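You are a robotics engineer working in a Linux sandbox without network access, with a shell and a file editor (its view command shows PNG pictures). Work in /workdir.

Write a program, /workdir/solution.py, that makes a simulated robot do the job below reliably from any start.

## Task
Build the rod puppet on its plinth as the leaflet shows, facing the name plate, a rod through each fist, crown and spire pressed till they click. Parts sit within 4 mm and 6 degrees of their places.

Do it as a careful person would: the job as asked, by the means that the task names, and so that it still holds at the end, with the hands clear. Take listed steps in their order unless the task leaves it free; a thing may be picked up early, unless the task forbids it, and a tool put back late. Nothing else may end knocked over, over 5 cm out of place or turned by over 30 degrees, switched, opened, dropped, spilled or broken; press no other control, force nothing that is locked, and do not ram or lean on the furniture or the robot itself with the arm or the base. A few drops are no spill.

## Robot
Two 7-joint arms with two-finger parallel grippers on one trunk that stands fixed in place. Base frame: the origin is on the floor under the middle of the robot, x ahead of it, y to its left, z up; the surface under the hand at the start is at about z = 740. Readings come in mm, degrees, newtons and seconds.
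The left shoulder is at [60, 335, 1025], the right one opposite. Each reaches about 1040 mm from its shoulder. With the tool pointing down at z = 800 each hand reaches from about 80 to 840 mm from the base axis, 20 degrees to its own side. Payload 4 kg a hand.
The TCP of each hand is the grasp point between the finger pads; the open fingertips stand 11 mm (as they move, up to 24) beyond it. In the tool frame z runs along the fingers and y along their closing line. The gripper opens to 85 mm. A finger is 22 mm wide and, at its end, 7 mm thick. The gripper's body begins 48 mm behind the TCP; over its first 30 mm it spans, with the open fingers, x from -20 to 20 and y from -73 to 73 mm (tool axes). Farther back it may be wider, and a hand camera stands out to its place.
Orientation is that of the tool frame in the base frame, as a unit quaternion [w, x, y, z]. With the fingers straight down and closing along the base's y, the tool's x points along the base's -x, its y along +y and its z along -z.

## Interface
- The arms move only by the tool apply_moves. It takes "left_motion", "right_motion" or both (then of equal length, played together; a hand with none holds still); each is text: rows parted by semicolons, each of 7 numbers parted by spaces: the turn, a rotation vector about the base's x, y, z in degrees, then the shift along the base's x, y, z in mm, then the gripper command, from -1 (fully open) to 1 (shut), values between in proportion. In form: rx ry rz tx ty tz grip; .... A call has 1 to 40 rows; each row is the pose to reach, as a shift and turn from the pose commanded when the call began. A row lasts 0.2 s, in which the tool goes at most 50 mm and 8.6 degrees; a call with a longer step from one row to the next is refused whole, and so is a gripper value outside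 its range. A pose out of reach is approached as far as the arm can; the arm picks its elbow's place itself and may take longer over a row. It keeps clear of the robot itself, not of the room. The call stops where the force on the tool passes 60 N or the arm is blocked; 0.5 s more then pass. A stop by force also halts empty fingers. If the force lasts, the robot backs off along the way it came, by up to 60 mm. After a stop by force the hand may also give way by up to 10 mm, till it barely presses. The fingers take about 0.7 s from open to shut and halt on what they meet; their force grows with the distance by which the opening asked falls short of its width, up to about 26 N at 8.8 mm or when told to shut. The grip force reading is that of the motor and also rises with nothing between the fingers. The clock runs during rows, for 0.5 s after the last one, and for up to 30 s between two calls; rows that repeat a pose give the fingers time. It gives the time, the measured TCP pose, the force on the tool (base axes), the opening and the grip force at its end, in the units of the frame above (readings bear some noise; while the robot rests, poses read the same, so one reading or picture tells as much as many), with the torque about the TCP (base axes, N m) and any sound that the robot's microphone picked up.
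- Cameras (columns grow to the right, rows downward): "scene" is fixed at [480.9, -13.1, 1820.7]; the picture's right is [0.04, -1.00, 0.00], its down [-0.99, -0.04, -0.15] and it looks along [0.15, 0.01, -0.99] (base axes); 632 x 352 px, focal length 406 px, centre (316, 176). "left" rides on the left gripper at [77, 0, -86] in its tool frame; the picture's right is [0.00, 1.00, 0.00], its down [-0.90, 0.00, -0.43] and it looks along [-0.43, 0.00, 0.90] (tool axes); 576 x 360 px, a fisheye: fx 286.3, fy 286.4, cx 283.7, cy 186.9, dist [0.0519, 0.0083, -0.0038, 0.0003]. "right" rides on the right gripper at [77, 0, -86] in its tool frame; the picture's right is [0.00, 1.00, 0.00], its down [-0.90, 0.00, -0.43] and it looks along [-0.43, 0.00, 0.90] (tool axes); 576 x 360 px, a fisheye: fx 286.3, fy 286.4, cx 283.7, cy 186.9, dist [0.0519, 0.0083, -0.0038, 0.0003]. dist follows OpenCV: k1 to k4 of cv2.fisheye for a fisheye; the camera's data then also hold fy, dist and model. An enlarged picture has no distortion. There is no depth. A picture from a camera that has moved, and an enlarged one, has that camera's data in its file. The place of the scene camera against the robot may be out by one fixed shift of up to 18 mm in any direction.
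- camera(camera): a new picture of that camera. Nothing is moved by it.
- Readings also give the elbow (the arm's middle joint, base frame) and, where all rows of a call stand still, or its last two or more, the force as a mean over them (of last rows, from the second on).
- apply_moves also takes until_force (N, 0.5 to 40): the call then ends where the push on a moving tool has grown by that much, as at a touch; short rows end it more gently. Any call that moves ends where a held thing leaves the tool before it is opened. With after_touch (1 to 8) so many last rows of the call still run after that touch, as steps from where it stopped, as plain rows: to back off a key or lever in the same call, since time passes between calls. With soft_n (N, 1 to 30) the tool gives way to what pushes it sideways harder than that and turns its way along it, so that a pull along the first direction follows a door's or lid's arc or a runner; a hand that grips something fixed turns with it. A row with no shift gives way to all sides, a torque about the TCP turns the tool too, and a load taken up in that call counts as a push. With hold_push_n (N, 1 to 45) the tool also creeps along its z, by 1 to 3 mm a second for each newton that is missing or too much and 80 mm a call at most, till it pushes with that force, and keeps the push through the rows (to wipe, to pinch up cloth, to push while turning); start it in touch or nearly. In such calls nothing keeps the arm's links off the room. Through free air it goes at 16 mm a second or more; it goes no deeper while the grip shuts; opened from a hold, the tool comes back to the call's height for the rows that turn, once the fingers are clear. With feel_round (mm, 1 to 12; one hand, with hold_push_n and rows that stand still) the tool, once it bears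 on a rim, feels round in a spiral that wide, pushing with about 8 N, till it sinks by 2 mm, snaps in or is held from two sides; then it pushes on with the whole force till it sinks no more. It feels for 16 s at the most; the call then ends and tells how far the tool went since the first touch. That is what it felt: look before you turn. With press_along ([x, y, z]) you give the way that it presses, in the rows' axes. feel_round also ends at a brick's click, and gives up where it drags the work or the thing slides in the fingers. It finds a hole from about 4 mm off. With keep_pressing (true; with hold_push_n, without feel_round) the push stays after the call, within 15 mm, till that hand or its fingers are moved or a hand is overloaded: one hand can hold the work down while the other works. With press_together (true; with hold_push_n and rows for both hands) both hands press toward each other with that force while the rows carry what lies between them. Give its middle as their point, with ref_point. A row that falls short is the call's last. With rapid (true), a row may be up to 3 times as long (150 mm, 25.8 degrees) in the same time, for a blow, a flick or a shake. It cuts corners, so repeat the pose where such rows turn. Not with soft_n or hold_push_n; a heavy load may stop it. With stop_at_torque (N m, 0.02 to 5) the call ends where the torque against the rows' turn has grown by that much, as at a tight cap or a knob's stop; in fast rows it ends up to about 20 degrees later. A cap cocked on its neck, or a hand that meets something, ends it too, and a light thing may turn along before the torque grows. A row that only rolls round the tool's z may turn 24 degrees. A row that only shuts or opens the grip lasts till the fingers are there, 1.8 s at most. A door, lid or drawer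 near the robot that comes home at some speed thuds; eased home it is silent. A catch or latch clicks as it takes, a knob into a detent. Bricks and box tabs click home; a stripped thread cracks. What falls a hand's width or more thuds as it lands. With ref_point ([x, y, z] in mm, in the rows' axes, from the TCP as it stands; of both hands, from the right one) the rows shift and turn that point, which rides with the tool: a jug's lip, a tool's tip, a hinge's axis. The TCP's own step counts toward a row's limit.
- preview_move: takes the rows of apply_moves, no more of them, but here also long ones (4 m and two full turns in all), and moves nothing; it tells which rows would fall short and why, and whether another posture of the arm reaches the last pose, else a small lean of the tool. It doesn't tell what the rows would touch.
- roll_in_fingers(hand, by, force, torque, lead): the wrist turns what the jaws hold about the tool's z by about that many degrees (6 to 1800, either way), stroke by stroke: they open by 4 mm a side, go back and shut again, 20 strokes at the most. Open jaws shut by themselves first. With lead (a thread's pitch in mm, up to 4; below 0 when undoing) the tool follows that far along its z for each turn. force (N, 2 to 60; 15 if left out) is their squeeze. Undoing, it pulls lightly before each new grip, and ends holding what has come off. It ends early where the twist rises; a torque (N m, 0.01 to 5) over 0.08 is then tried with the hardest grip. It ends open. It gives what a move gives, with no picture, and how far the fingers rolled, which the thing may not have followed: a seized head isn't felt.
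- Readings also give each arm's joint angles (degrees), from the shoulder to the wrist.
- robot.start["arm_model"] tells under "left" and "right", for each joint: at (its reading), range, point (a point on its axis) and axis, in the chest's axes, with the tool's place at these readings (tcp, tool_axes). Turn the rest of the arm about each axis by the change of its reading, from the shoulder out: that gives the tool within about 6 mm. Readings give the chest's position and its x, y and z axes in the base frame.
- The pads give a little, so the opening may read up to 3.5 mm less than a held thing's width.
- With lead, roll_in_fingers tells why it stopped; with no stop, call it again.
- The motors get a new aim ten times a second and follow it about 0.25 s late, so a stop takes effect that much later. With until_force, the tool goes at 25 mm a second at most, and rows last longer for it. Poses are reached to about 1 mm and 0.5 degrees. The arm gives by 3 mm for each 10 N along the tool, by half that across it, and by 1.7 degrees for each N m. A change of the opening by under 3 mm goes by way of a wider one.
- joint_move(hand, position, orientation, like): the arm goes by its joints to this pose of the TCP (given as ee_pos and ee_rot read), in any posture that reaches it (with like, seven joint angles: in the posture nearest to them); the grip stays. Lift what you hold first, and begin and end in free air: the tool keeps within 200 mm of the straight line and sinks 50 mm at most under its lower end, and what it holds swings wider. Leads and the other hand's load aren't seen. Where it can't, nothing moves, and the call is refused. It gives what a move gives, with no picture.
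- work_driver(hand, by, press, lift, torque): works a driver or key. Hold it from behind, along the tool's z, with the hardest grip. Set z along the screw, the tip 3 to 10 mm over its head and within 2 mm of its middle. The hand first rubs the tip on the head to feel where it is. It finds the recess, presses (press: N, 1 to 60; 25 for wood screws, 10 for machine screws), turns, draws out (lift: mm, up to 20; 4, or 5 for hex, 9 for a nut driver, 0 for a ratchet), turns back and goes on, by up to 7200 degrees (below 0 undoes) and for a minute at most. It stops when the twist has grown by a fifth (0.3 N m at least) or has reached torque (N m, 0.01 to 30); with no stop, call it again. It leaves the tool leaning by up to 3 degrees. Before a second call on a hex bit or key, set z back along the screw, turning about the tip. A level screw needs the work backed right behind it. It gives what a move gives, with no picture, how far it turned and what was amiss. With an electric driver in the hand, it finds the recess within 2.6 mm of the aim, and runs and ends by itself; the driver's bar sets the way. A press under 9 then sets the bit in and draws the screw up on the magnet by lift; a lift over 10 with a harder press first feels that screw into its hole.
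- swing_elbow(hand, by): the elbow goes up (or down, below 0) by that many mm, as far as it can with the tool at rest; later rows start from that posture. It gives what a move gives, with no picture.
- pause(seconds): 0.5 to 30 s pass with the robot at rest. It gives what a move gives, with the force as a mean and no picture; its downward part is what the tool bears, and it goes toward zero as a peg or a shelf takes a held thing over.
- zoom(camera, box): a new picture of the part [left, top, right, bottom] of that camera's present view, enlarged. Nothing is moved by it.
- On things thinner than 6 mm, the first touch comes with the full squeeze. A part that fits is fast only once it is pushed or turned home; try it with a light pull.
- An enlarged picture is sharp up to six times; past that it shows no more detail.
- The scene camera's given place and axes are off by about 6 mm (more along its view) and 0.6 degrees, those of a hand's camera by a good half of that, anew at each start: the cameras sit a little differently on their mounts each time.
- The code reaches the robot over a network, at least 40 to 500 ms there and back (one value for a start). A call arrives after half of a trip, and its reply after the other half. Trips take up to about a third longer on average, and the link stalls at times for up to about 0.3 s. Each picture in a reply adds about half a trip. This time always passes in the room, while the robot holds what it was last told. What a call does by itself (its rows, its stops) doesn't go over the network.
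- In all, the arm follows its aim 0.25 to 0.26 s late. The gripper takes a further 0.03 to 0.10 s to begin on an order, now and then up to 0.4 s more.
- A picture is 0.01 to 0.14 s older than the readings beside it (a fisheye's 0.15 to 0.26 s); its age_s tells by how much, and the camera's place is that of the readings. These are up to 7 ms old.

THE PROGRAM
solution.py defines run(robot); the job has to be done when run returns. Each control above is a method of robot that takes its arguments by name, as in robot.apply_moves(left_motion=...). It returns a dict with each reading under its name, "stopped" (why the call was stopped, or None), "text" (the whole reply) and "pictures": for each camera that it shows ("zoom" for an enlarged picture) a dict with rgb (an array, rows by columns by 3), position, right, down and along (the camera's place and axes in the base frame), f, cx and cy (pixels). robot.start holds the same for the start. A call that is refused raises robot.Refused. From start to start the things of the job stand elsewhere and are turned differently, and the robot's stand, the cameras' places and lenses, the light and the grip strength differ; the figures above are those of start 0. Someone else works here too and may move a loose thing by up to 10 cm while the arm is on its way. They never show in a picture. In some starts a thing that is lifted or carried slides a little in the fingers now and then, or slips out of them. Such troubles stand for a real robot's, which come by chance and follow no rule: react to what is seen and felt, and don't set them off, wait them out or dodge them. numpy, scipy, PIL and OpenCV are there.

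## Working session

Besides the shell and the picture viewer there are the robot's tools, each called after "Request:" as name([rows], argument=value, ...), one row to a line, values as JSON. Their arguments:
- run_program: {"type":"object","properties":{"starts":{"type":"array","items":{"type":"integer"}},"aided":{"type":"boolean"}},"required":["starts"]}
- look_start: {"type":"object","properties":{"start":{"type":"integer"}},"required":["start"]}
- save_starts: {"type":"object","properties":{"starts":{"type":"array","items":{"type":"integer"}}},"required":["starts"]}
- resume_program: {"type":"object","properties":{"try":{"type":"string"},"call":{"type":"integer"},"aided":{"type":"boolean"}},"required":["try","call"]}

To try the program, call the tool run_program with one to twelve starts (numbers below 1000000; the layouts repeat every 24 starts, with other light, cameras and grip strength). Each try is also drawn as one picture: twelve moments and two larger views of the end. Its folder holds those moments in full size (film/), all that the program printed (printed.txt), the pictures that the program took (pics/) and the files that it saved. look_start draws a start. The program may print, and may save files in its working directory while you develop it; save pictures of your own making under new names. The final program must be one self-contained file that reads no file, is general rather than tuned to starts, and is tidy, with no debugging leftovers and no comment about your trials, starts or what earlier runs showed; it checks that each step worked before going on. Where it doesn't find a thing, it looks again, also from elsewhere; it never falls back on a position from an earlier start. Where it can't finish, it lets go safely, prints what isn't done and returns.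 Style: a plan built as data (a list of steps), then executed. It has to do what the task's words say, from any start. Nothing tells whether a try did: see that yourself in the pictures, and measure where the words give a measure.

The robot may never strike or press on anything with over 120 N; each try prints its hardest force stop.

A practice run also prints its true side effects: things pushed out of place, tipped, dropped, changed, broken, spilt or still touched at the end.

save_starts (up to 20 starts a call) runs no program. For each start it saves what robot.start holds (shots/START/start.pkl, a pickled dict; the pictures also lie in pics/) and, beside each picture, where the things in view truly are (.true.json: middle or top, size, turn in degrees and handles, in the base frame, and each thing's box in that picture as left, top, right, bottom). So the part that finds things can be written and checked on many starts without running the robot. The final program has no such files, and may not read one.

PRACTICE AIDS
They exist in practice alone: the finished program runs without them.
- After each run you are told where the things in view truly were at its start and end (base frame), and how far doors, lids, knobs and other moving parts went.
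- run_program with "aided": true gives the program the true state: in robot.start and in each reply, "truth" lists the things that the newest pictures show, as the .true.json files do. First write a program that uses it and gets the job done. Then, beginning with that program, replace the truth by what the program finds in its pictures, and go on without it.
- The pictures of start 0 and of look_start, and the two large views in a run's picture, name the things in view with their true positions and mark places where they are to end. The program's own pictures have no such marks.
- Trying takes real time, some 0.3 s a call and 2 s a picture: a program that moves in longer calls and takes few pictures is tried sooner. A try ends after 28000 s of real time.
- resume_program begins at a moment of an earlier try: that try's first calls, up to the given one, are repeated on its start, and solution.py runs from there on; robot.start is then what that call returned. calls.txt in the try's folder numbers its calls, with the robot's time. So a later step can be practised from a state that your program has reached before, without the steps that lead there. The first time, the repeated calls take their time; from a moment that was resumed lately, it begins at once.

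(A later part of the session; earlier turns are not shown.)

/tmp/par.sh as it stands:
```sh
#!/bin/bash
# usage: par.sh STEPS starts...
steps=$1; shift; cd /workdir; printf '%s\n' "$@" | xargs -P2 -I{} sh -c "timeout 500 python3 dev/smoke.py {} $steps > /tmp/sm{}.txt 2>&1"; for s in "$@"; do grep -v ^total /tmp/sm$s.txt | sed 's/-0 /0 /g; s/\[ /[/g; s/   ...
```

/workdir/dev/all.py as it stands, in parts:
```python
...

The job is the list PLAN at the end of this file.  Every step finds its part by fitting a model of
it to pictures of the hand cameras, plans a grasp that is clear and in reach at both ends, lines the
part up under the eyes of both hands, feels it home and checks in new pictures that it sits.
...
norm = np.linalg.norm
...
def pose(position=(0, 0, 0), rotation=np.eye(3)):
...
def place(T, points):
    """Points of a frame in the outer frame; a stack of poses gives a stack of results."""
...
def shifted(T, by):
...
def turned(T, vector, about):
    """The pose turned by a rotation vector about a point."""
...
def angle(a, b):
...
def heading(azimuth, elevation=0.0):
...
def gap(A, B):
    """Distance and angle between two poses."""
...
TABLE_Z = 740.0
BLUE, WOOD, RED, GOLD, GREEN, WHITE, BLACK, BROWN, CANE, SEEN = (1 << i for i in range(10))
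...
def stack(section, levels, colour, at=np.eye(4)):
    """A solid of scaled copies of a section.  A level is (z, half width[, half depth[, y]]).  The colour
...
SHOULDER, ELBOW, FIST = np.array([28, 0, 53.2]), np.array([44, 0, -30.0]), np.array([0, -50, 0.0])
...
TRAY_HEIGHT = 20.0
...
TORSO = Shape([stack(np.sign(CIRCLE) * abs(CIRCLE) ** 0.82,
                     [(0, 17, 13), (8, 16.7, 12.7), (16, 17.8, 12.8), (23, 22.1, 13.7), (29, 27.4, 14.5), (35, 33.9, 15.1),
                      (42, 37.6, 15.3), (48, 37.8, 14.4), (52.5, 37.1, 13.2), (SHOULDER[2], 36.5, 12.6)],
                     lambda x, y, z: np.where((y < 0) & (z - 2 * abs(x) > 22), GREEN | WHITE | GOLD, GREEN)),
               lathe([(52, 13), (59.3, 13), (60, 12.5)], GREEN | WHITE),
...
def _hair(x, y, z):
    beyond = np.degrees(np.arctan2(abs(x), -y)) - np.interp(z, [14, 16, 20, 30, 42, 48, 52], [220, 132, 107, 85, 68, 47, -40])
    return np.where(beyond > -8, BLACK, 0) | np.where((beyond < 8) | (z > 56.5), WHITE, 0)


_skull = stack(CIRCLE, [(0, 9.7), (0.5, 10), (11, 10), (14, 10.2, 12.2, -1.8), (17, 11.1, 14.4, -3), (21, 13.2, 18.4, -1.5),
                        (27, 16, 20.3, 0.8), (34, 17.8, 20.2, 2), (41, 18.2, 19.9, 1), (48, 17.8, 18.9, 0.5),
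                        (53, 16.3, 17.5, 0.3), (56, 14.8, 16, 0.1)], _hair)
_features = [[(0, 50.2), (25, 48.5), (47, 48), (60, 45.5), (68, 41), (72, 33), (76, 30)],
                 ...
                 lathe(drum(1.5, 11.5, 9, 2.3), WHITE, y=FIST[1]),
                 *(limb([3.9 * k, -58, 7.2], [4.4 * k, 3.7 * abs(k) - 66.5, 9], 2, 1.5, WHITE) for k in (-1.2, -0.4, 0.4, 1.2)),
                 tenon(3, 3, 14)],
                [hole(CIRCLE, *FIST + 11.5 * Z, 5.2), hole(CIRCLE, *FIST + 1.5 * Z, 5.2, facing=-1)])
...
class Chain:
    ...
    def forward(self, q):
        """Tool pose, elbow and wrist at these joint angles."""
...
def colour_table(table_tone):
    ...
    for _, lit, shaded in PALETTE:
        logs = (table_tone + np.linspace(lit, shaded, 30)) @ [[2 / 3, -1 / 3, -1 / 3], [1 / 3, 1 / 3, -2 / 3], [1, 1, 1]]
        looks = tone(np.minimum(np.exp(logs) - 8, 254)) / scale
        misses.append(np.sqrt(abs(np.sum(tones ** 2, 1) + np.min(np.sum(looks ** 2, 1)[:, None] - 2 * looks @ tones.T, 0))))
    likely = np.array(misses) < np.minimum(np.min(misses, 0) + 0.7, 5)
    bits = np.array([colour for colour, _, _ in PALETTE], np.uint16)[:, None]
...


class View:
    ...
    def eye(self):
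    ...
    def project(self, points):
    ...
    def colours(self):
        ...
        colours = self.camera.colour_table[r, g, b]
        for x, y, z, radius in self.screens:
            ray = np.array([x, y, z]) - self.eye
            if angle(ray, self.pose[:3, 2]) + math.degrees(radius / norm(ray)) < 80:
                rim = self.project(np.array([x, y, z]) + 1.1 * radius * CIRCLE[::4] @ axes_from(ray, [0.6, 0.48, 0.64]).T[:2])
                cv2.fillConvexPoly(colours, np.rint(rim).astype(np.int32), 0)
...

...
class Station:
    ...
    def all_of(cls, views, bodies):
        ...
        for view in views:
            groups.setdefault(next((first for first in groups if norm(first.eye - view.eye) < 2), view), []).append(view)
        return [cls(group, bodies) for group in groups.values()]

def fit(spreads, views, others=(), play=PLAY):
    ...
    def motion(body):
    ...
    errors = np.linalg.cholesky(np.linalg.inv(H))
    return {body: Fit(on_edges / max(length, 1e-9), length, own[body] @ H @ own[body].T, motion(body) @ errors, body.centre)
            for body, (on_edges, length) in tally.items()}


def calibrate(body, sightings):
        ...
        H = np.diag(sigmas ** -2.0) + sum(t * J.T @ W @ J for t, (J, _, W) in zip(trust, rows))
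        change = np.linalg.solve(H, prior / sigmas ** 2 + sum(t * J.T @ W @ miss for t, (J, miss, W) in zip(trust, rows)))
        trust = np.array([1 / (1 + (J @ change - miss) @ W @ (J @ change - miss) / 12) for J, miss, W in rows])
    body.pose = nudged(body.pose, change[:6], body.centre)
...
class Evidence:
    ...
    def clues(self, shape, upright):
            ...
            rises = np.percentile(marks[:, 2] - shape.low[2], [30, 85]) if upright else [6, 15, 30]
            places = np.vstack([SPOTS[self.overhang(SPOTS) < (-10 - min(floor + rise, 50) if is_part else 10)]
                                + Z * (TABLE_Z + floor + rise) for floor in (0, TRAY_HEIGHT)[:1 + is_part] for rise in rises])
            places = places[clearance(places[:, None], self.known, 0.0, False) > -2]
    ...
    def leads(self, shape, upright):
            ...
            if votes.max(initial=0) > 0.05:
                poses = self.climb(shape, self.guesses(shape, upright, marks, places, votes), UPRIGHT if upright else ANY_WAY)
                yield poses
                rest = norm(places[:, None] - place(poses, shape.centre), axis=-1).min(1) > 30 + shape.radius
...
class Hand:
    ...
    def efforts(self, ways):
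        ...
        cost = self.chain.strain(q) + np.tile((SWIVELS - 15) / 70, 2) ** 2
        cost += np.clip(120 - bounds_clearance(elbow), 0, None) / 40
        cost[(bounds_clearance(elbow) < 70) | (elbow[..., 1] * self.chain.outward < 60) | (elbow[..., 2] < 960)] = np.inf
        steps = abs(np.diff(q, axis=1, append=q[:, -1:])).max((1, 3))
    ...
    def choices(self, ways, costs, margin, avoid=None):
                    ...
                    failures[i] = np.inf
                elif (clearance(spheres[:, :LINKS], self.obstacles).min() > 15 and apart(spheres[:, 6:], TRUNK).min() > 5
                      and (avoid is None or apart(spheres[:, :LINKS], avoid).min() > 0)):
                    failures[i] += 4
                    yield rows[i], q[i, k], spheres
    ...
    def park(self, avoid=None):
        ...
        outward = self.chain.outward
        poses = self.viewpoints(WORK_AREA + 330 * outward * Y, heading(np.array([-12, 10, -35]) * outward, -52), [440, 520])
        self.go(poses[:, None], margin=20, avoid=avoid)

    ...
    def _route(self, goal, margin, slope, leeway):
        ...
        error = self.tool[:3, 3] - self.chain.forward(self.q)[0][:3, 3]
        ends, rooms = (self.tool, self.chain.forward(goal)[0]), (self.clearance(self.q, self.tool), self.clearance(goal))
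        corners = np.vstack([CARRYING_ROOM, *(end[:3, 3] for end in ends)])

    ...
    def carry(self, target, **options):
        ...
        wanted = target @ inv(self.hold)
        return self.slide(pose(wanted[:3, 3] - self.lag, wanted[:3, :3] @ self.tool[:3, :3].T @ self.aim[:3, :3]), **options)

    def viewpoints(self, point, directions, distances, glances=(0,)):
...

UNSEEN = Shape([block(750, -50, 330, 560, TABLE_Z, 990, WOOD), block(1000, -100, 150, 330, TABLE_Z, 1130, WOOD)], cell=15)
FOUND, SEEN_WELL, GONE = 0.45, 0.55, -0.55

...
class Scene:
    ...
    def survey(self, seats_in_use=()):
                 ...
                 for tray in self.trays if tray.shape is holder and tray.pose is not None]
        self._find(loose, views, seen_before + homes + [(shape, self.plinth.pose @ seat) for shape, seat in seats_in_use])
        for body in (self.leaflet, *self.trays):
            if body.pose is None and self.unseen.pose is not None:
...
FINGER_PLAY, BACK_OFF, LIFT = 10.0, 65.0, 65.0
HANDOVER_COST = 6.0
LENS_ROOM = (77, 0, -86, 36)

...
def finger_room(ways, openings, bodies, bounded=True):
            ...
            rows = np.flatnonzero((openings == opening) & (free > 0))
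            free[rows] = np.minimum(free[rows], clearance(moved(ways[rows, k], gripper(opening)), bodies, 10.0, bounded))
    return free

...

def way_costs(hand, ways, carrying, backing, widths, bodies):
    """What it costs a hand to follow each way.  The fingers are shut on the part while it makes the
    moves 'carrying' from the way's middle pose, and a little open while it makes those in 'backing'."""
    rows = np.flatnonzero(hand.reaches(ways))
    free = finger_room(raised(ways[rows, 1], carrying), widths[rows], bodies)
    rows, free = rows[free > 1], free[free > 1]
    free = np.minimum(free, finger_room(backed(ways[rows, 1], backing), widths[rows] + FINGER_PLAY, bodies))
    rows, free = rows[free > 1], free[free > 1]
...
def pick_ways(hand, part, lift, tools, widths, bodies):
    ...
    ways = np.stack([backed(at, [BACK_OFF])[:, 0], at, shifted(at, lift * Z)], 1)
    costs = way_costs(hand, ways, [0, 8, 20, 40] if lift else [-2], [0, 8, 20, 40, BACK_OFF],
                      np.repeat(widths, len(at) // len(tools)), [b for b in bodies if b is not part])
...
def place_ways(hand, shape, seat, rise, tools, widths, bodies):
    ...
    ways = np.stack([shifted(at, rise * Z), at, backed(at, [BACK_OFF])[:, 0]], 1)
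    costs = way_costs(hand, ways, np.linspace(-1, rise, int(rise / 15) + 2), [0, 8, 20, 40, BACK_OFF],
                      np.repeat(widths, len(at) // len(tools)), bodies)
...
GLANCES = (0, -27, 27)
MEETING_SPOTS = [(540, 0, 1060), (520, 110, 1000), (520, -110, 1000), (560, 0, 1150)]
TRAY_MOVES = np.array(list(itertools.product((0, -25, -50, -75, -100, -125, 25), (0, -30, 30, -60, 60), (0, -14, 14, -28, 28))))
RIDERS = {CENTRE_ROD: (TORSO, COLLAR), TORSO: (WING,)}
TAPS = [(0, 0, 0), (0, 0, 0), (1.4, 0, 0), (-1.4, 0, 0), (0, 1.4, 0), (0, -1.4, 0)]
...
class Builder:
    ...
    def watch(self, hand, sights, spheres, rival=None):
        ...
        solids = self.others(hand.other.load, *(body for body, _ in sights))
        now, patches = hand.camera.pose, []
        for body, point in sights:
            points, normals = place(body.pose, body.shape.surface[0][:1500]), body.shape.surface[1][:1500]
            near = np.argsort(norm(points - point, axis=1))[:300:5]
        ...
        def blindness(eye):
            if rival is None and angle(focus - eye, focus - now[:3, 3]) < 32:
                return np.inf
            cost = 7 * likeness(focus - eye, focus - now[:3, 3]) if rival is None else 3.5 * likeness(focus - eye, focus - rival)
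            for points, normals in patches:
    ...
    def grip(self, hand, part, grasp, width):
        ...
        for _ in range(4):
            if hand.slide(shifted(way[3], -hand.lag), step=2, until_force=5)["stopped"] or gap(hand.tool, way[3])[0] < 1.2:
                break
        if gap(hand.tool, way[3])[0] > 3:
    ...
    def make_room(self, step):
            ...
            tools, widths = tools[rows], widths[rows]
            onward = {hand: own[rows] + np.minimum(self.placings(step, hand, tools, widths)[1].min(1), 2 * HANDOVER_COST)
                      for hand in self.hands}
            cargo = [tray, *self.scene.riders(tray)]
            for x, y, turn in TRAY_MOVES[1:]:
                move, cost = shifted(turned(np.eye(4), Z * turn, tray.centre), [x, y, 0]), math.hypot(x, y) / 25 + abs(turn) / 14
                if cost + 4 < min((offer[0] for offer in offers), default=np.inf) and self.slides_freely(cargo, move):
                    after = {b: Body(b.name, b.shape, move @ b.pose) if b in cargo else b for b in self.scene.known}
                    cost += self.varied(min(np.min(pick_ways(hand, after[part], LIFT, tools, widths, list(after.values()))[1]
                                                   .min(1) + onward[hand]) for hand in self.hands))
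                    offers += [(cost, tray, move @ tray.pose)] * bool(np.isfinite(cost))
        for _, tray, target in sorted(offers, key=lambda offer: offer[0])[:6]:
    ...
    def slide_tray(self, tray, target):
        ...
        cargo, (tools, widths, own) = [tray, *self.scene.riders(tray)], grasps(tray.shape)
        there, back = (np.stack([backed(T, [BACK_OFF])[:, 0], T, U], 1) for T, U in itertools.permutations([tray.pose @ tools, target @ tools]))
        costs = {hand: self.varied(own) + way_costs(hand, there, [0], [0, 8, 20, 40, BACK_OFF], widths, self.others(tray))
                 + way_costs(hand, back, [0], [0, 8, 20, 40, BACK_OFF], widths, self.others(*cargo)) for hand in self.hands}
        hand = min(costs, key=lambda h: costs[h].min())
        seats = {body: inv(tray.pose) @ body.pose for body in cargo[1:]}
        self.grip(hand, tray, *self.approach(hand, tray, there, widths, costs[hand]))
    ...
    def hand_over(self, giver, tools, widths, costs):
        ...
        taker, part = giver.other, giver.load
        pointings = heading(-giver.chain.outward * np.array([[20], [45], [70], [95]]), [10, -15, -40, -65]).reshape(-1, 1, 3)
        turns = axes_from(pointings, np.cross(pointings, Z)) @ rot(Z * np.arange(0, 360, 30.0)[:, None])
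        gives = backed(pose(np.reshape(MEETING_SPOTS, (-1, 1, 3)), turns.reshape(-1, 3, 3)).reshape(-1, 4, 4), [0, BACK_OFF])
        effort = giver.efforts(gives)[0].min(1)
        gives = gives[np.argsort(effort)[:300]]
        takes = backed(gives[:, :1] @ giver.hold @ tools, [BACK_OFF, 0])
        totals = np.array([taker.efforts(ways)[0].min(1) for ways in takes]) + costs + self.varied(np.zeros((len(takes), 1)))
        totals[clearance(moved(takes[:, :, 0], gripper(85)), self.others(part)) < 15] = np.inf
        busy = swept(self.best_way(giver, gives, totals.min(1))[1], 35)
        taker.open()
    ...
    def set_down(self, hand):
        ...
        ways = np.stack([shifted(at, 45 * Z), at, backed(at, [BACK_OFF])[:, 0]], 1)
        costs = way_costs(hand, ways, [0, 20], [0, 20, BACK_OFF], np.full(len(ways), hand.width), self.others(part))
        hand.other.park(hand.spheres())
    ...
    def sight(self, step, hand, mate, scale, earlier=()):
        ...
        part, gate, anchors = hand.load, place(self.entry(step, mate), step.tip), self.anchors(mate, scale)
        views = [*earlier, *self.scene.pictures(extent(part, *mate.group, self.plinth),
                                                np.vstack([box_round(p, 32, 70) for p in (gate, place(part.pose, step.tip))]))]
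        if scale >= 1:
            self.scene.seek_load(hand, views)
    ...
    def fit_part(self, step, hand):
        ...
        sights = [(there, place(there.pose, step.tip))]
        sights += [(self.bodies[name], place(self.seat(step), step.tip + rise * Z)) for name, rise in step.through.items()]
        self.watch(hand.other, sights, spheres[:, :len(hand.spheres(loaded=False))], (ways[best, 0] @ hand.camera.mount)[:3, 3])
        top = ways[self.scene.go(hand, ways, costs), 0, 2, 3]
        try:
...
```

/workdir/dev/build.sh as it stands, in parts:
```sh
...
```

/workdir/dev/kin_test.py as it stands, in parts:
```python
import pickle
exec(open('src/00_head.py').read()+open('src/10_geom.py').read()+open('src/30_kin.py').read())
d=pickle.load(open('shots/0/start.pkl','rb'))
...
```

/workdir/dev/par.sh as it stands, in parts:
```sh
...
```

```bash
cd /workdir; rm -rf /tmp/src_b; cp -r src /tmp/src_b; python3 - <<'E'
import sys;sys.path.insert(0,'dev')
from ed import *
sub('src/00_head.py','''The job is the list PLAN at the end of this file.  Every step finds its part by fitting a model of
it to pictures of the hand cameras,''','''The job is the list PLAN, which Builder carries out.  Every step finds its part by fitting a model of
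it to pictures of the hand cameras,''')
sub(M,"""(29, 27.4, 14.5), (35, 33.9, 15.1),
                      (42,""","""(29, 27.4, 14.5),
                      (35, 33.9, 15.1), (42,""","(52.5, 37.1, 13.2), (SHOULDER[2], 36.5, 12.6)],","(52.5, 37.1, 13.2),\n                      (SHOULDER[2], 36.5, 12.6)],",
"    beyond = np.degrees(np.arctan2(abs(x), -y)) - np.interp(z, [14, 16, 20, 30, 42, 48, 52], [220, 132, 107, 85, 68, 47, -40])\n",
"    hairline = np.interp(z, [14, 16, 20, 30, 42, 48, 52], [220, 132, 107, 85, 68, 47, -40])\n    beyond = np.degrees(np.arctan2(abs(x), -y)) - hairline\n",
"""(17, 11.1, 14.4, -3), (21, 13.2, 18.4, -1.5),
                        (27, 16, 20.3, 0.8), (34, 17.8, 20.2, 2), (41, 18.2, 19.9, 1), (48, 17.8, 18.9, 0.5),
                        (53,""","""(17, 11.1, 14.4, -3),
                        (21, 13.2, 18.4, -1.5), (27, 16, 20.3, 0.8), (34, 17.8, 20.2, 2), (41, 18.2, 19.9, 1),
                        (48, 17.8, 18.9, 0.5), (53,""",
"2, 1.5, WHITE) for k in","2, 1.5, WHITE)\n                   for k in")
sub(V,"""        logs = (table_tone + np.linspace(lit, shaded, 30)) @ [[2 / 3, -1 / 3, -1 / 3], [1 / 3, 1 / 3, -2 / 3], [1, 1, 1]]
""","""        logs = (table_tone + np.linspace(lit, shaded, 30)) @ [[2, -1, -1], [1, 1, -2], [3, 3, 3]] / 3
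""","""        misses.append(np.sqrt(abs(np.sum(tones ** 2, 1) + np.min(np.sum(looks ** 2, 1)[:, None] - 2 * looks @ tones.T, 0))))
""","""        squares = np.sum(tones ** 2, 1) + np.min(np.sum(looks ** 2, 1)[:, None] - 2 * looks @ tones.T, 0)
        misses.append(np.sqrt(abs(squares)))
""","""        for x, y, z, radius in self.screens:
            ray = np.array([x, y, z]) - self.eye
""","""        for centre, radius in zip(self.screens[:, :3], self.screens[:, 3]):
            ray = centre - self.eye
""","self.project(np.array([x, y, z]) + 1.1","self.project(centre + 1.1",
"""            groups.setdefault(next((first for first in groups if norm(first.eye - view.eye) < 2), view), []).append(view)
""","""            first = next((other for other in groups if norm(other.eye - view.eye) < 2), view)
            groups.setdefault(first, []).append(view)
""","own[body] @ H @ own[body].T, motion(body) @ errors, body.centre)\n","own[body] @ H @ own[body].T,\n                      motion(body) @ errors, body.centre)\n",
"""        change = np.linalg.solve(H, prior / sigmas ** 2 + sum(t * J.T @ W @ miss for t, (J, miss, W) in zip(trust, rows)))
""","""        g = prior / sigmas ** 2 + sum(t * J.T @ W @ miss for t, (J, miss, W) in zip(trust, rows))
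        change = np.linalg.solve(H, g)
""")
sub(SE,"""            places = np.vstack([SPOTS""","""            floors = (TABLE_Z, TABLE_Z + TRAY_HEIGHT) if is_part else (TABLE_Z,)
            places = np.vstack([SPOTS""","+ Z * (TABLE_Z + floor + rise) for floor in (0, TRAY_HEIGHT)[:1 + is_part] for rise in rises])","+ Z * (floor + rise) for floor in floors for rise in rises])",
"""                poses = self.climb(shape, self.guesses(shape, upright, marks, places, votes), UPRIGHT if upright else ANY_WAY)
""","""                guesses = self.guesses(shape, upright, marks, places, votes)
                poses = self.climb(shape, guesses, UPRIGHT if upright else ANY_WAY)
""")
sub(H,"""        cost += np.clip(120 - bounds_clearance(elbow), 0, None) / 40
        cost[(bounds_clearance(elbow) < 70) |""","""        room = bounds_clearance(elbow)
        cost += np.clip(120 - room, 0, None) / 40
        cost[(room < 70) |""",
""".min() > 15 and apart(spheres[:, 6:], TRUNK).min() > 5
""",""".min() > 15
                      and apart(spheres[:, 6:], TRUNK).min() > 5
""","""        poses = self.viewpoints(WORK_AREA + 330 * outward * Y, heading(np.array([-12, 10, -35]) * outward, -52), [440, 520])
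""","""        directions = heading(np.array([-12, 10, -35]) * outward, -52)
        poses = self.viewpoints(WORK_AREA + 330 * outward * Y, directions, [440, 520])
""","""        ends, rooms = (self.tool, self.chain.forward(goal)[0]), (self.clearance(self.q, self.tool), self.clearance(goal))
""","""        ends = self.tool, self.chain.forward(goal)[0]
        rooms = self.clearance(self.q, self.tool), self.clearance(goal)
""","""        return self.slide(pose(wanted[:3, 3] - self.lag, wanted[:3, :3] @ self.tool[:3, :3].T @ self.aim[:3, :3]), **options)
""","""        turn = wanted[:3, :3] @ self.tool[:3, :3].T
        return self.slide(pose(wanted[:3, 3] - self.lag, turn @ self.aim[:3, :3]), **options)
""")
sub(SC,"TABLE_Z, 1130, WOOD)], cell=15)","TABLE_Z, 1130, WOOD)],\n               cell=15)",
"""        self._find(loose, views, seen_before + homes + [(shape, self.plinth.pose @ seat) for shape, seat in seats_in_use])
""","""        homes += [(shape, self.plinth.pose @ seat) for shape, seat in seats_in_use]
        self._find(loose, views, seen_before + homes)
""")
sub(G,"""            free[rows] = np.minimum(free[rows], clearance(moved(ways[rows, k], gripper(opening)), bodies, 10.0, bounded))
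""","""            spheres = moved(ways[rows, k], gripper(opening))
            free[rows] = np.minimum(free[rows], clearance(spheres, bodies, 10.0, bounded))
""","HANDOVER_COST = 6.0\n","BACKING = (0, 8, 20, 40, BACK_OFF)\nHANDOVER_COST = 6.0\n",
"def way_costs(hand, ways, carrying, backing, widths, bodies):","def way_costs(hand, ways, heights, widths, bodies):",
'''The fingers are shut on the part while it makes the
    moves 'carrying' from the way's middle pose, and a little open while it makes those in 'backing'."""''','''The fingers are shut on the part at these heights over
    the way's middle pose, and a little open as they back off from it."""''',
"raised(ways[rows, 1], carrying)","raised(ways[rows, 1], heights)","backed(ways[rows, 1], backing)","backed(ways[rows, 1], BACKING)",
"if lift else [-2], [0, 8, 20, 40, BACK_OFF],","if lift else [-2],","int(rise / 15) + 2), [0, 8, 20, 40, BACK_OFF],","int(rise / 15) + 2),")
sub(W,"(0, -30, 30, -60, 60), (0, -14, 14, -28, 28))))","(0, -30, 30, -60, 60),\n                                             (0, -14, 14, -28, 28))))",
"""        now, patches = hand.camera.pose, []
""","""        now, patches = hand.camera.pose, []
        known_sight, weight = (focus - now[:3, 3], 7) if rival is None else (focus - rival, 3.5)
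""","angle(focus - eye, focus - now[:3, 3]) < 32","angle(focus - eye, known_sight) < 32",
"cost = 7 * likeness(focus - eye, focus - now[:3, 3]) if rival is None else 3.5 * likeness(focus - eye, focus - rival)","cost = weight * likeness(focus - eye, known_sight)",
"""            if hand.slide(shifted(way[3], -hand.lag), step=2, until_force=5)["stopped"] or gap(hand.tool, way[3])[0] < 1.2:
""","""            stopped = hand.slide(shifted(way[3], -hand.lag), step=2, until_force=5)["stopped"]
            if stopped or gap(hand.tool, way[3])[0] < 1.2:
""","""            onward = {hand: own[rows] + np.minimum(self.placings(step, hand, tools, widths)[1].min(1), 2 * HANDOVER_COST)
""","""            onward = {hand: own[rows] + self.placings(step, hand, tools, widths)[1].min(1, initial=2 * HANDOVER_COST)
""","""                move, cost = shifted(turned(np.eye(4), Z * turn, tray.centre), [x, y, 0]), math.hypot(x, y) / 25 + abs(turn) / 14
""","""                move = shifted(turned(np.eye(4), Z * turn, tray.centre), [x, y, 0])
                cost = math.hypot(x, y) / 25 + abs(turn) / 14
""","""                    cost += self.varied(min(np.min(pick_ways(hand, after[part], LIFT, tools, widths, list(after.values()))[1]
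                                                   .min(1) + onward[hand]) for hand in self.hands))
""","""                    costs = [pick_ways(hand, after[part], LIFT, tools, widths, after.values())[1].min(1) + onward[hand]
                             for hand in self.hands]
                    cost += self.varied(np.min(costs))
""","""        there, back = (np.stack([backed(T, [BACK_OFF])[:, 0], T, U], 1) for T, U in itertools.permutations([tray.pose @ tools, target @ tools]))
        costs = {hand: self.varied(own) + way_costs(hand, there, [0], [0, 8, 20, 40, BACK_OFF], widths, self.others(tray))
                 + way_costs(hand, back, [0], [0, 8, 20, 40, BACK_OFF], widths, self.others(*cargo)) for hand in self.hands}
""","""        there, back = (np.stack([backed(T, [BACK_OFF])[:, 0], T, U], 1)
                       for T, U in itertools.permutations([tray.pose @ tools, target @ tools]))
        costs = {hand: self.varied(own) + way_costs(hand, there, [0], widths, self.others(tray))
                 + way_costs(hand, back, [0], widths, self.others(*cargo)) for hand in self.hands}
""","""        pointings = heading(-giver.chain.outward * np.array([[20], [45], [70], [95]]), [10, -15, -40, -65]).reshape(-1, 1, 3)
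""","""        inwards = -giver.chain.outward * np.array([20, 45, 70, 95])
        pointings = heading(inwards[:, None], [10, -15, -40, -65]).reshape(-1, 1, 3)
""","""        gives = backed(pose(np.reshape(MEETING_SPOTS, (-1, 1, 3)), turns.reshape(-1, 3, 3)).reshape(-1, 4, 4), [0, BACK_OFF])
""","""        gives = backed(pose(MEETING_SPOTS[:, None], turns.reshape(-1, 3, 3)).reshape(-1, 4, 4), [0, BACK_OFF])
""","MEETING_SPOTS = [(540, 0, 1060), (520, 110, 1000), (520, -110, 1000), (560, 0, 1150)]","MEETING_SPOTS = np.array([(540, 0, 1060), (520, 110, 1000), (520, -110, 1000), (560, 0, 1150)])",
"""for ways in takes]) + costs + self.varied(np.zeros((len(takes), 1)))
""","""for ways in takes])
        totals += costs + self.varied(np.zeros((len(takes), 1)))
""","""        views = [*earlier, *self.scene.pictures(extent(part, *mate.group, self.plinth),
                                                np.vstack([box_round(p, 32, 70) for p in (gate, place(part.pose, step.tip))]))]
""","""        joint = np.vstack([box_round(point, 32, 70) for point in (gate, place(part.pose, step.tip))])
        views = [*earlier, *self.scene.pictures(extent(part, *mate.group, self.plinth), joint)]
""","""        sights += [(self.bodies[name], place(self.seat(step), step.tip + rise * Z)) for name, rise in step.through.items()]
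        self.watch(hand.other, sights, spheres[:, :len(hand.spheres(loaded=False))], (ways[best, 0] @ hand.camera.mount)[:3, 3])
""","""        for name, rise in step.through.items():
            sights.append((self.bodies[name], place(self.seat(step), step.tip + rise * Z)))
        own_eye = (ways[best, 0] @ hand.camera.mount)[:3, 3]
        self.watch(hand.other, sights, spheres[:, :len(hand.spheres(loaded=False))], own_eye)
""","way_costs(hand, ways, [0, 20], [0, 20, BACK_OFF], np.full","way_costs(hand, ways, [0, 20], np.full")
E
awk 'length>120{print FILENAME":"FNR": "$0}' src/*.py; grep -n "way_costs" src/*.py dev/*.py | grep -v all.py | cut -c1-140; time dev/par.sh 3,4,6 19 15 | cut -c1-150; python3 dev/smoke2.py 0 0 | tail
```

```text
src/65_grasps.py:141:def way_costs(hand, ways, heights, widths, bodies):
src/65_grasps.py:161:    costs = way_costs(hand, ways, [0, 8, 20, 40] if lift else [-2],
src/65_grasps.py:170:    costs = way_costs(hand, ways, np.linspace(-1, rise, int(rise / 15) + 2),
src/95_work.py:281:        costs = {hand: self.varied(own) + way_costs(hand, there, [0], widths, self.others(tray))
src/95_work.py:282:                 + way_costs(hand, back, [0], widths, self.others(*cargo)) for hand in self.hands}
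src/95_work.py:377:        costs = way_costs(hand, ways, [0, 20], np.full(len(ways), hand.width), self.others(part))
19 torso cpu 8 sim 55 l at[0 -2 50] z[0 0.5 -0.9] y[-1 0 0] w76
19 wing cpu 8 sim 96 TRAY [-75. -0] -28 | l at[88 36 59] z[-0.3 0.4 -0.9] y[-0.9 -0.5 0 ] w26 | r at[11 0 79] z[-0.9 0 -0.5] y[0 1 -0] w8 | TRAY [75. 
19 left upper arm cpu 57 sim 127 r at[49 20 -37] z[0 -1 -0] y[0 0 -1] w15 | l at[-2 0 1] z[0.7 0 0.7] y[0 1 0] w16 | r at[46 0 -34] z[-0.5 0 -0.9] y[0
15 torso cpu 18 sim 83 r at[0 -3 49] z[0 0.9 -0.5] y[1 0 0] w76
15 wing cpu 6 sim 120 TRAY [-0. 0] 28 | l at[82 36 59] z[0.3 0.4 -0.9] y[0.9 -0.5 0 ] w26 | l at[-11 0 79] z[0.9 0 -0.5] y[0 1 0] w8 | TRAY [0. 0] -28
15 left upper arm cpu 75 sim 170 r at[51 18 -38] z[-0.1 -1 0 ] y[0 0 -1] w15 | l at[-7 0 -5] z[0.7 0 0.7] y[0 -1 0] w16 | r at[45 0 -33] z[-0.3 0 -1 ]
    Lost free_seat:2731
left forearm: the left hand rod had to come out again
80.81003308296204 r at[ 11 -0 116.] z[-0.9 0 -0.5] y[-0 1 0.] w6 | l at[-22 -54  7.] z[ 1 -0.2 0 ] y[ 0 0 -1.] w10 | r at[ 16 -30  6.] z[-1  0.3 0 ] y[ 0 0 -1.] w12 | l at[ 12 -2 186.] z[-1  0.2 0.3] y[ 0.2 1 -0 ] w13 ['crown', 'spire']
real	1m43.149s
user	2m18.524s
sys	0m1.414s
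```

```bash
cd /workdir; python3 dev/replay.py 029_start171 | cut -c1-300; dev/build.sh dev/tail.py
```

```text
runs/029_start171 149s missing ['collar', 'crown'] errors {}
  true , wing/s 0.52(0.77,0.02), wing/s 0.52(0.77,0.03), wing/s 0.53(0.77,0.03), wing/s 0.53(0.78,0.03), wing/s 0.52(0.77,0.01), wing/s 0.53(0.77,0.03), wing/s 0.53(0.78,0.02), wing/s 0.52(0.78,0.01), wing/l 0.33(0.44,0.12), wing/l 0.33(0.43,0.12), wing/l 0.32(0.43,0.10), right upper arm/l 0.57(0.65
  false, crown/s 0.37(0.55,0.02) (313), crown/l 0.36(0.39,0.29) (319), crown/l 0.37(0.54,0.03) (316), crown/l 0.35(0.53,-0.01) (315)
2952 solution.py
```

Request:
run_program(starts=[197,201,202,203,204,206,212], aided=true)

```text
start 197: the program ran to its end; ended at 2146 s after 1174 calls; force stops 0; side effects: none; picture: runs/030_start197/film.png
truly, at the start (base frame, mm): puppet plinth middle [702.0, -53.0, 755.0], turned -99.0 degrees; centre rod middle [870.0, 156.0, 872.0], turned -70.0 degrees; carved skirt middle [524.0, 12.0, 787.0], turned 140.0 degrees; carved belt middle [663.0, 141.0, 747.0], turned 129.0 degrees; painted torso middle [755.0, 268.0, 790.0], turned -70.0 degrees; gilt back wing middle [819.0, 297.0, 799.0], turned -70.0 degrees; gilt collar middle [545.0, 281.0, 746.0], turned 39.0 degrees; white-faced head middle [778.0, 164.0, 793.0], turned -70.0 degrees; upper arm middle [691.0, -486.0, 748.0], turned -129.0 degrees; forearm middle [688.0, -251.0, 776.0], turned -117.0 degrees; hand rod middle [769.0, -293.0, 860.0], turned -118.0 degrees; upper arm middle [616.0, -377.0, 795.0], turned -117.0 degrees; forearm middle [660.0, -305.0, 776.0], turned -117.0 degrees; hand rod middle [739.0, -351.0, 860.0], turned -118.0 degrees; gilt crown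 middle [464.0, -177.0, 760.0], turned -110.0 degrees; crown spire middle [564.0, -215.0, 756.0], turned 147.0 degrees
truly, at the end (base frame, mm): puppet plinth middle [702.0, -53.0, 755.0], turned -99.0 degrees; centre rod middle [715.0, -55.0, 857.0], turned -66.0 degrees; carved skirt middle [715.0, -55.0, 817.0], turned 175.0 degrees; carved belt middle [714.0, -55.0, 872.0], turned 114.0 degrees; painted torso middle [725.0, -57.0, 909.0], turned -100.0 degrees; gilt back wing middle [744.0, -60.0, 958.0], turned -98.0 degrees; gilt collar middle [714.0, -55.0, 944.0], turned -54.0 degrees; white-faced head middle [710.0, -54.0, 983.0], turned -99.0 degrees; upper arm middle [724.0, -6.0, 915.0], turned 80.0 degrees; forearm middle [675.0, -120.0, 897.0], turned -100.0 degrees; hand rod middle [653.0, -116.0, 848.0], turned -100.0 degrees; upper arm middle [707.0, -104.0, 915.0], turned -100.0 degrees; forearm middle [699.0, 20.0, 898.0], turned -100.0 degrees; hand rod middle [677.0, 22.0, 849.0], turned -114.0 degrees; gilt crown middle [714.0, -55.0, 1025.0], turned 75.0 degrees; crown spire middle [714.0, -55.0, 1052.0], turned -168.0 degrees
left forearm: the left forearm slipped out of the fingers
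crown: the crown doesn't go into the head
The puppet is built.

start 201: the program ran to its end; ended at 2185 s after 1085 calls; force stops 0; side effects: none; picture: runs/030_start201/film.png
truly, at the start (base frame, mm): puppet plinth middle [710.0, -63.0, 755.0], turned -100.0 degrees; centre rod middle [819.0, 116.0, 872.0], turned -103.0 degrees; carved skirt middle [608.0, 113.0, 787.0], turned -87.0 degrees; carved belt middle [514.0, -41.0, 747.0], turned -121.0 degrees; painted torso middle [785.0, 273.0, 790.0], turned -103.0 degrees; gilt back wing middle [853.0, 262.0, 799.0], turned -103.0 degrees; gilt collar middle [578.0, 297.0, 746.0], turned 46.0 degrees; white-faced head middle [746.0, 175.0, 793.0], turned -103.0 degrees; upper arm middle [760.0, -448.0, 795.0], turned -111.0 degrees; forearm middle [743.0, -286.0, 776.0], turned -111.0 degrees; hand rod middle [828.0, -319.0, 860.0], turned -111.0 degrees; upper arm middle [685.0, -419.0, 795.0], turned -111.0 degrees; forearm middle [721.0, -342.0, 776.0], turned -111.0 degrees; hand rod middle [805.0, -379.0, 860.0], turned -111.0 degrees; gilt crown middle [483.0, -125.0, 760.0], turned 54.0 degrees; crown spire middle [547.0, -341.0, 756.0], turned 126.0 degrees
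truly, at the end (base frame, mm): puppet plinth middle [710.0, -63.0, 755.0], turned -100.0 degrees; centre rod middle [724.0, -65.0, 857.0], turned -111.0 degrees; carved skirt middle [725.0, -65.0, 817.0], turned -100.0 degrees; carved belt middle [724.0, -65.0, 872.0], turned -59.0 degrees; painted torso middle [734.0, -67.0, 909.0], turned -99.0 degrees; gilt back wing middle [753.0, -69.0, 958.0], turned -99.0 degrees; gilt collar middle [724.0, -65.0, 944.0], turned -82.0 degrees; white-faced head middle [720.0, -65.0, 983.0], turned -99.0 degrees; upper arm middle [732.0, -16.0, 915.0], turned 81.0 degrees; forearm middle [685.0, -131.0, 897.0], turned -99.0 degrees; hand rod middle [664.0, -127.0, 848.0], turned -97.0 degrees; upper arm middle [717.0, -114.0, 915.0], turned -99.0 degrees; forearm middle [707.0, 9.0, 897.0], turned -99.0 degrees; hand rod middle [687.0, 14.0, 848.0], turned -69.0 degrees; gilt crown middle [724.0, -66.0, 1025.0], turned -44.0 degrees; crown spire middle [724.0, -66.0, 1052.0], turned 147.0 degrees
collar: the collar isn't where it was
The puppet is built.

start 202: the program ran to its end; ended at 2584 s after 1231 calls; force stops 0; side effects: none; picture: runs/030_start202/film.png
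truly, at the start (base frame, mm): puppet plinth middle [705.0, -67.0, 755.0], turned -85.0 degrees; centre rod middle [772.0, 149.0, 872.0], turned -103.0 degrees; carved skirt middle [652.0, 461.0, 787.0], turned -61.0 degrees; carved belt middle [572.0, 52.0, 747.0], turned -55.0 degrees; painted torso middle [737.0, 306.0, 790.0], turned -103.0 degrees; gilt back wing middle [806.0, 295.0, 799.0], turned -103.0 degrees; gilt collar middle [642.0, 96.0, 746.0], turned -135.0 degrees; white-faced head middle [699.0, 207.0, 793.0], turned -103.0 degrees; upper arm middle [713.0, -470.0, 768.0], turned -15.0 degrees; forearm middle [660.0, -279.0, 776.0], turned -99.0 degrees; hand rod middle [750.0, -293.0, 860.0], turned -99.0 degrees; upper arm middle [632.0, -421.0, 795.0], turned -99.0 degrees; forearm middle [651.0, -338.0, 776.0], turned -99.0 degrees; hand rod middle [740.0, -357.0, 860.0], turned -99.0 degrees; gilt crown middle [483.0, -35.0, 760.0], turned -65.0 degrees; crown spire middle [529.0, -225.0, 756.0], turned -168.0 degrees
truly, at the end (base frame, mm): puppet plinth middle [705.0, -66.0, 755.0], turned -85.0 degrees; carved skirt middle [719.0, -65.0, 817.0], turned -72.0 degrees; carved belt middle [719.0, -65.0, 872.0], turned -117.0 degrees; painted torso middle [729.0, -64.0, 909.0], turned -85.0 degrees; gilt back wing middle [748.0, -62.0, 958.0], turned -85.0 degrees; gilt collar middle [719.0, -65.0, 944.0], turned -32.0 degrees; white-faced head middle [715.0, -66.0, 983.0], turned -86.0 degrees; upper arm middle [715.0, -15.0, 915.0], turned 95.0 degrees; forearm middle [697.0, -138.0, 898.0], turned -85.0 degrees; hand rod middle [676.0, -141.0, 848.0], turned -84.0 degrees; upper arm middle [724.0, -114.0, 915.0], turned -85.0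 degrees; forearm middle [684.0, 3.0, 897.0], turned -85.0 degrees; hand rod middle [663.0, 2.0, 848.0], turned -57.0 degrees; gilt crown middle [483.0, -35.0, 760.0], turned -65.0 degrees; crown spire middle [529.0, -225.0, 756.0], turned -168.0 degrees; drying board middle [748.0, 239.0, 771.0], turned -102.0 degrees
belt: the belt wasn't found
belt: the belt wasn't found
crown: the crown wasn't found
crown: the crown wasn't found
crown: the crown wasn't found
crown: the crown wasn't found
crown: the crown wasn't found
crown: the crown wasn't found
crown: the crown wasn't found
Stopped, as the crown couldn't be fitted.
Not done: crown, spire

start 203: the program ran to its end; ended at 2236 s after 1025 calls; force stops 0; side effects: none; picture: runs/030_start203/film.png
truly, at the start (base frame, mm): puppet plinth middle [687.0, -115.0, 755.0], turned -96.0 degrees; centre rod middle [803.0, 99.0, 872.0], turned -103.0 degrees; carved skirt middle [534.0, -234.0, 787.0], turned -180.0 degrees; carved belt middle [555.0, 68.0, 747.0], turned -159.0 degrees; painted torso middle [769.0, 256.0, 790.0], turned -103.0 degrees; gilt back wing middle [837.0, 245.0, 799.0], turned -103.0 degrees; gilt collar middle [624.0, 324.0, 746.0], turned 18.0 degrees; white-faced head middle [731.0, 157.0, 793.0], turned -103.0 degrees; upper arm middle [728.0, -460.0, 795.0], turned -73.0 degrees; forearm middle [615.0, -344.0, 776.0], turned -73.0 degrees; hand rod middle [702.0, -317.0, 860.0], turned -73.0 degrees; upper arm middle [652.0, -484.0, 795.0], turned -73.0 degrees; forearm middle [632.0, -402.0, 776.0], turned -73.0 degrees; hand rod middle [721.0, -379.0, 860.0], turned -73.0 degrees; gilt crown middle [526.0, -18.0, 760.0], turned 142.0 degrees; crown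 spire middle [480.0, -363.0, 756.0], turned -48.0 degrees
truly, at the end (base frame, mm): puppet plinth middle [687.0, -115.0, 755.0], turned -96.0 degrees; centre rod middle [701.0, -116.0, 857.0], turned -128.0 degrees; carved skirt middle [701.0, -116.0, 817.0], turned -148.0 degrees; carved belt middle [700.0, -116.0, 872.0], turned -139.0 degrees; painted torso middle [711.0, -116.0, 909.0], turned -95.0 degrees; gilt back wing middle [730.0, -118.0, 958.0], turned -94.0 degrees; gilt collar middle [700.0, -115.0, 944.0], turned -65.0 degrees; white-faced head middle [696.0, -114.0, 983.0], turned -100.0 degrees; upper arm middle [705.0, -66.0, 915.0], turned 85.0 degrees; forearm middle [678.0, -43.0, 897.0], turned -95.0 degrees; hand rod middle [656.0, -41.0, 848.0], turned -46.0 degrees; upper arm middle [697.0, -165.0, 915.0], turned -95.0 degrees; forearm middle [667.0, -184.0, 897.0], turned -95.0 degrees; hand rod middle [646.0, -182.0, 848.0], turned -35.0 degrees; gilt crown middle [700.0, -115.0, 1025.0], turned -76.0 degrees; crown spire middle [700.0, -115.0, 1052.0], turned 1.0 degrees
The puppet is built.

start 204: the program ran to its end; ended at 2323 s after 1158 calls; force stops 0; side effects: none; picture: runs/030_start204/film.png
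truly, at the start (base frame, mm): puppet plinth middle [702.0, -124.0, 755.0], turned -99.0 degrees; centre rod middle [798.0, 58.0, 872.0], turned -99.0 degrees; carved skirt middle [553.0, 64.0, 787.0], turned 147.0 degrees; carved belt middle [586.0, 194.0, 747.0], turned 139.0 degrees; painted torso middle [753.0, 212.0, 790.0], turned -99.0 degrees; gilt back wing middle [823.0, 206.0, 799.0], turned -99.0 degrees; gilt collar middle [977.0, 182.0, 746.0], turned 155.0 degrees; white-faced head middle [722.0, 111.0, 793.0], turned -99.0 degrees; upper arm middle [697.0, -424.0, 795.0], turned -75.0 degrees; forearm middle [587.0, -304.0, 776.0], turned -75.0 degrees; hand rod middle [675.0, -280.0, 860.0], turned -75.0 degrees; upper arm middle [558.0, -451.0, 760.0], turned 106.0 degrees; forearm middle [603.0, -362.0, 776.0], turned -75.0 degrees; hand rod middle [692.0, -343.0, 860.0], turned -75.0 degrees; gilt crown middle [521.0, -64.0, 760.0], turned 88.0 degrees; crown spire middle [474.0, -119.0, 756.0], turned -86.0 degrees
truly, at the end (base frame, mm): puppet plinth middle [702.0, -124.0, 755.0], turned -99.0 degrees; carved skirt middle [715.0, -126.0, 817.0], turned -173.0 degrees; carved belt middle [715.0, -127.0, 872.0], turned 154.0 degrees; painted torso middle [725.0, -128.0, 909.0], turned -99.0 degrees; gilt back wing middle [744.0, -131.0, 958.0], turned -98.0 degrees; gilt collar middle [715.0, -127.0, 944.0], turned 150.0 degrees; white-faced head middle [711.0, -126.0, 983.0], turned -99.0 degrees; upper arm middle [708.0, -176.0, 915.0], turned -98.0 degrees; forearm middle [677.0, -192.0, 897.0], turned -98.0 degrees; hand rod middle [678.0, -47.0, 848.0], turned -39.0 degrees; upper arm middle [723.0, -77.0, 915.0], turned 81.0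 degrees; forearm middle [698.0, -52.0, 898.0], turned -99.0 degrees; hand rod middle [654.0, -189.0, 848.0], turned -55.0 degrees; gilt crown middle [715.0, -126.0, 1025.0], turned 99.0 degrees; crown spire middle [474.0, -119.0, 756.0], turned -86.0 degrees; limb board middle [637.0, -378.0, 776.0], turned -75.0 degrees
spire: the spire wasn't found
spire: the spire wasn't found
spire: the spire wasn't found
spire: the spire wasn't found
spire: the spire wasn't found
spire: the spire wasn't found
spire: the spire wasn't found
Stopped, as the spire couldn't be fitted.
Not done: spire

start 206: the program ran to its end; ended at 2396 s after 1352 calls; force stops 0; side effects: none; picture: runs/030_start206/film.png
truly, at the start (base frame, mm): puppet plinth middle [687.0, -113.0, 755.0], turned -93.0 degrees; centre rod middle [789.0, 65.0, 872.0], turned -115.0 degrees; carved skirt middle [597.0, 222.0, 787.0], turned 124.0 degrees; carved belt middle [542.0, 33.0, 747.0], turned -34.0 degrees; painted torso middle [787.0, 226.0, 790.0], turned -115.0 degrees; gilt back wing middle [852.0, 201.0, 799.0], turned -115.0 degrees; gilt collar middle [868.0, 3.0, 746.0], turned 51.0 degrees; white-faced head middle [730.0, 136.0, 793.0], turned -115.0 degrees; upper arm middle [690.0, -459.0, 768.0], turned -169.0 degrees; forearm middle [556.0, -333.0, 776.0], turned -70.0 degrees; hand rod middle [642.0, -302.0, 860.0], turned -70.0 degrees; upper arm middle [603.0, -507.0, 768.0], turned 173.0 degrees; forearm middle [577.0, -389.0, 776.0], turned -70.0 degrees; hand rod middle [664.0, -363.0, 860.0], turned -70.0 degrees; gilt crown middle [483.0, -239.0, 760.0], turned -95.0 degrees; crown spire middle [472.0, -144.0, 756.0], turned 150.0 degrees
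truly, at the end (base frame, mm): puppet plinth middle [687.0, -113.0, 755.0], turned -93.0 degrees; carved skirt middle [701.0, -114.0, 817.0], turned 148.0 degrees; carved belt middle [701.0, -114.0, 872.0], turned -11.0 degrees; painted torso middle [712.0, -114.0, 909.0], turned -93.0 degrees; gilt back wing middle [731.0, -115.0, 958.0], turned -92.0 degrees; gilt collar middle [701.0, -113.0, 944.0], turned 44.0 degrees; white-faced head middle [697.0, -114.0, 983.0], turned -92.0 degrees; upper arm middle [699.0, -163.0, 915.0], turned -93.0 degrees; forearm middle [677.0, -41.0, 897.0], turned -93.0 degrees; hand rod middle [655.0, -40.0, 849.0], turned -47.0 degrees; upper arm middle [704.0, -64.0, 915.0], turned 87.0 degrees; forearm middle [670.0, -183.0, 897.0], turned -93.0 degrees; hand rod middle [647.0, -183.0, 848.0], turned -49.0 degrees; gilt crown middle [701.0, -114.0, 1025.0], turned 82.0 degrees; crown spire middle [472.0, -144.0, 756.0], turned 150.0 degrees; limb board middle [612.0, -403.0, 776.0], turned -70.0 degrees
skirt: the skirt slipped out of the fingers
left upper arm: the torso can't be made out
spire: the spire wasn't found
spire: the spire wasn't found
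spire: the spire wasn't found
spire: the spire wasn't found
spire: the spire wasn't found
spire: the spire wasn't found
spire: the spire wasn't found
Stopped, as the spire couldn't be fitted.
Not done: spire

start 212: the program ran to its end; ended at 2077 s after 1052 calls; force stops 0; side effects: none; picture: runs/030_start212/film.png
truly, at the start (base frame, mm): puppet plinth middle [709.0, -65.0, 755.0], turned -98.0 degrees; centre rod middle [887.0, 165.0, 872.0], turned -73.0 degrees; carved skirt middle [580.0, 104.0, 787.0], turned -146.0 degrees; carved belt middle [549.0, 9.0, 747.0], turned -168.0 degrees; painted torso middle [779.0, 284.0, 790.0], turned -73.0 degrees; gilt back wing middle [844.0, 309.0, 799.0], turned -73.0 degrees; gilt collar middle [525.0, 160.0, 746.0], turned -60.0 degrees; white-faced head middle [795.0, 179.0, 793.0], turned -73.0 degrees; upper arm middle [729.0, -416.0, 795.0], turned -91.0 degrees; forearm middle [657.0, -270.0, 776.0], turned -91.0 degrees; hand rod middle [748.0, -271.0, 860.0], turned -91.0 degrees; upper arm middle [565.0, -433.0, 748.0], turned -36.0 degrees; forearm middle [656.0, -330.0, 776.0], turned -91.0 degrees; hand rod middle [747.0, -336.0, 860.0], turned -91.0 degrees; gilt crown middle [475.0, -212.0, 760.0], turned 148.0 degrees; crown spire middle [513.0, -148.0, 756.0], turned 43.0 degrees
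truly, at the end (base frame, mm): puppet plinth middle [709.0, -65.0, 755.0], turned -98.0 degrees; centre rod middle [723.0, -67.0, 857.0], turned -64.0 degrees; carved skirt middle [724.0, -67.0, 817.0], turned -117.0 degrees; carved belt middle [723.0, -67.0, 872.0], turned -160.0 degrees; painted torso middle [734.0, -67.0, 909.0], turned -98.0 degrees; gilt back wing middle [753.0, -70.0, 958.0], turned -100.0 degrees; gilt collar middle [722.0, -66.0, 944.0], turned -164.0 degrees; white-faced head middle [719.0, -66.0, 983.0], turned -100.0 degrees; upper arm middle [717.0, -115.0, 915.0], turned -98.0 degrees; forearm middle [686.0, -132.0, 898.0], turned -98.0 degrees; hand rod middle [684.0, 12.0, 848.0], turned -39.0 degrees; upper arm middle [730.0, -17.0, 915.0], turned 82.0 degrees; forearm middle [705.0, 8.0, 897.0], turned -98.0 degrees; hand rod middle [665.0, -130.0, 849.0], turned -68.0 degrees; gilt crown middle [723.0, -66.0, 1025.0], turned 102.0 degrees; crown spire middle [723.0, -66.0, 1052.0], turned -15.0 degrees
skirt: the skirt isn't where it was
The puppet is built.
```

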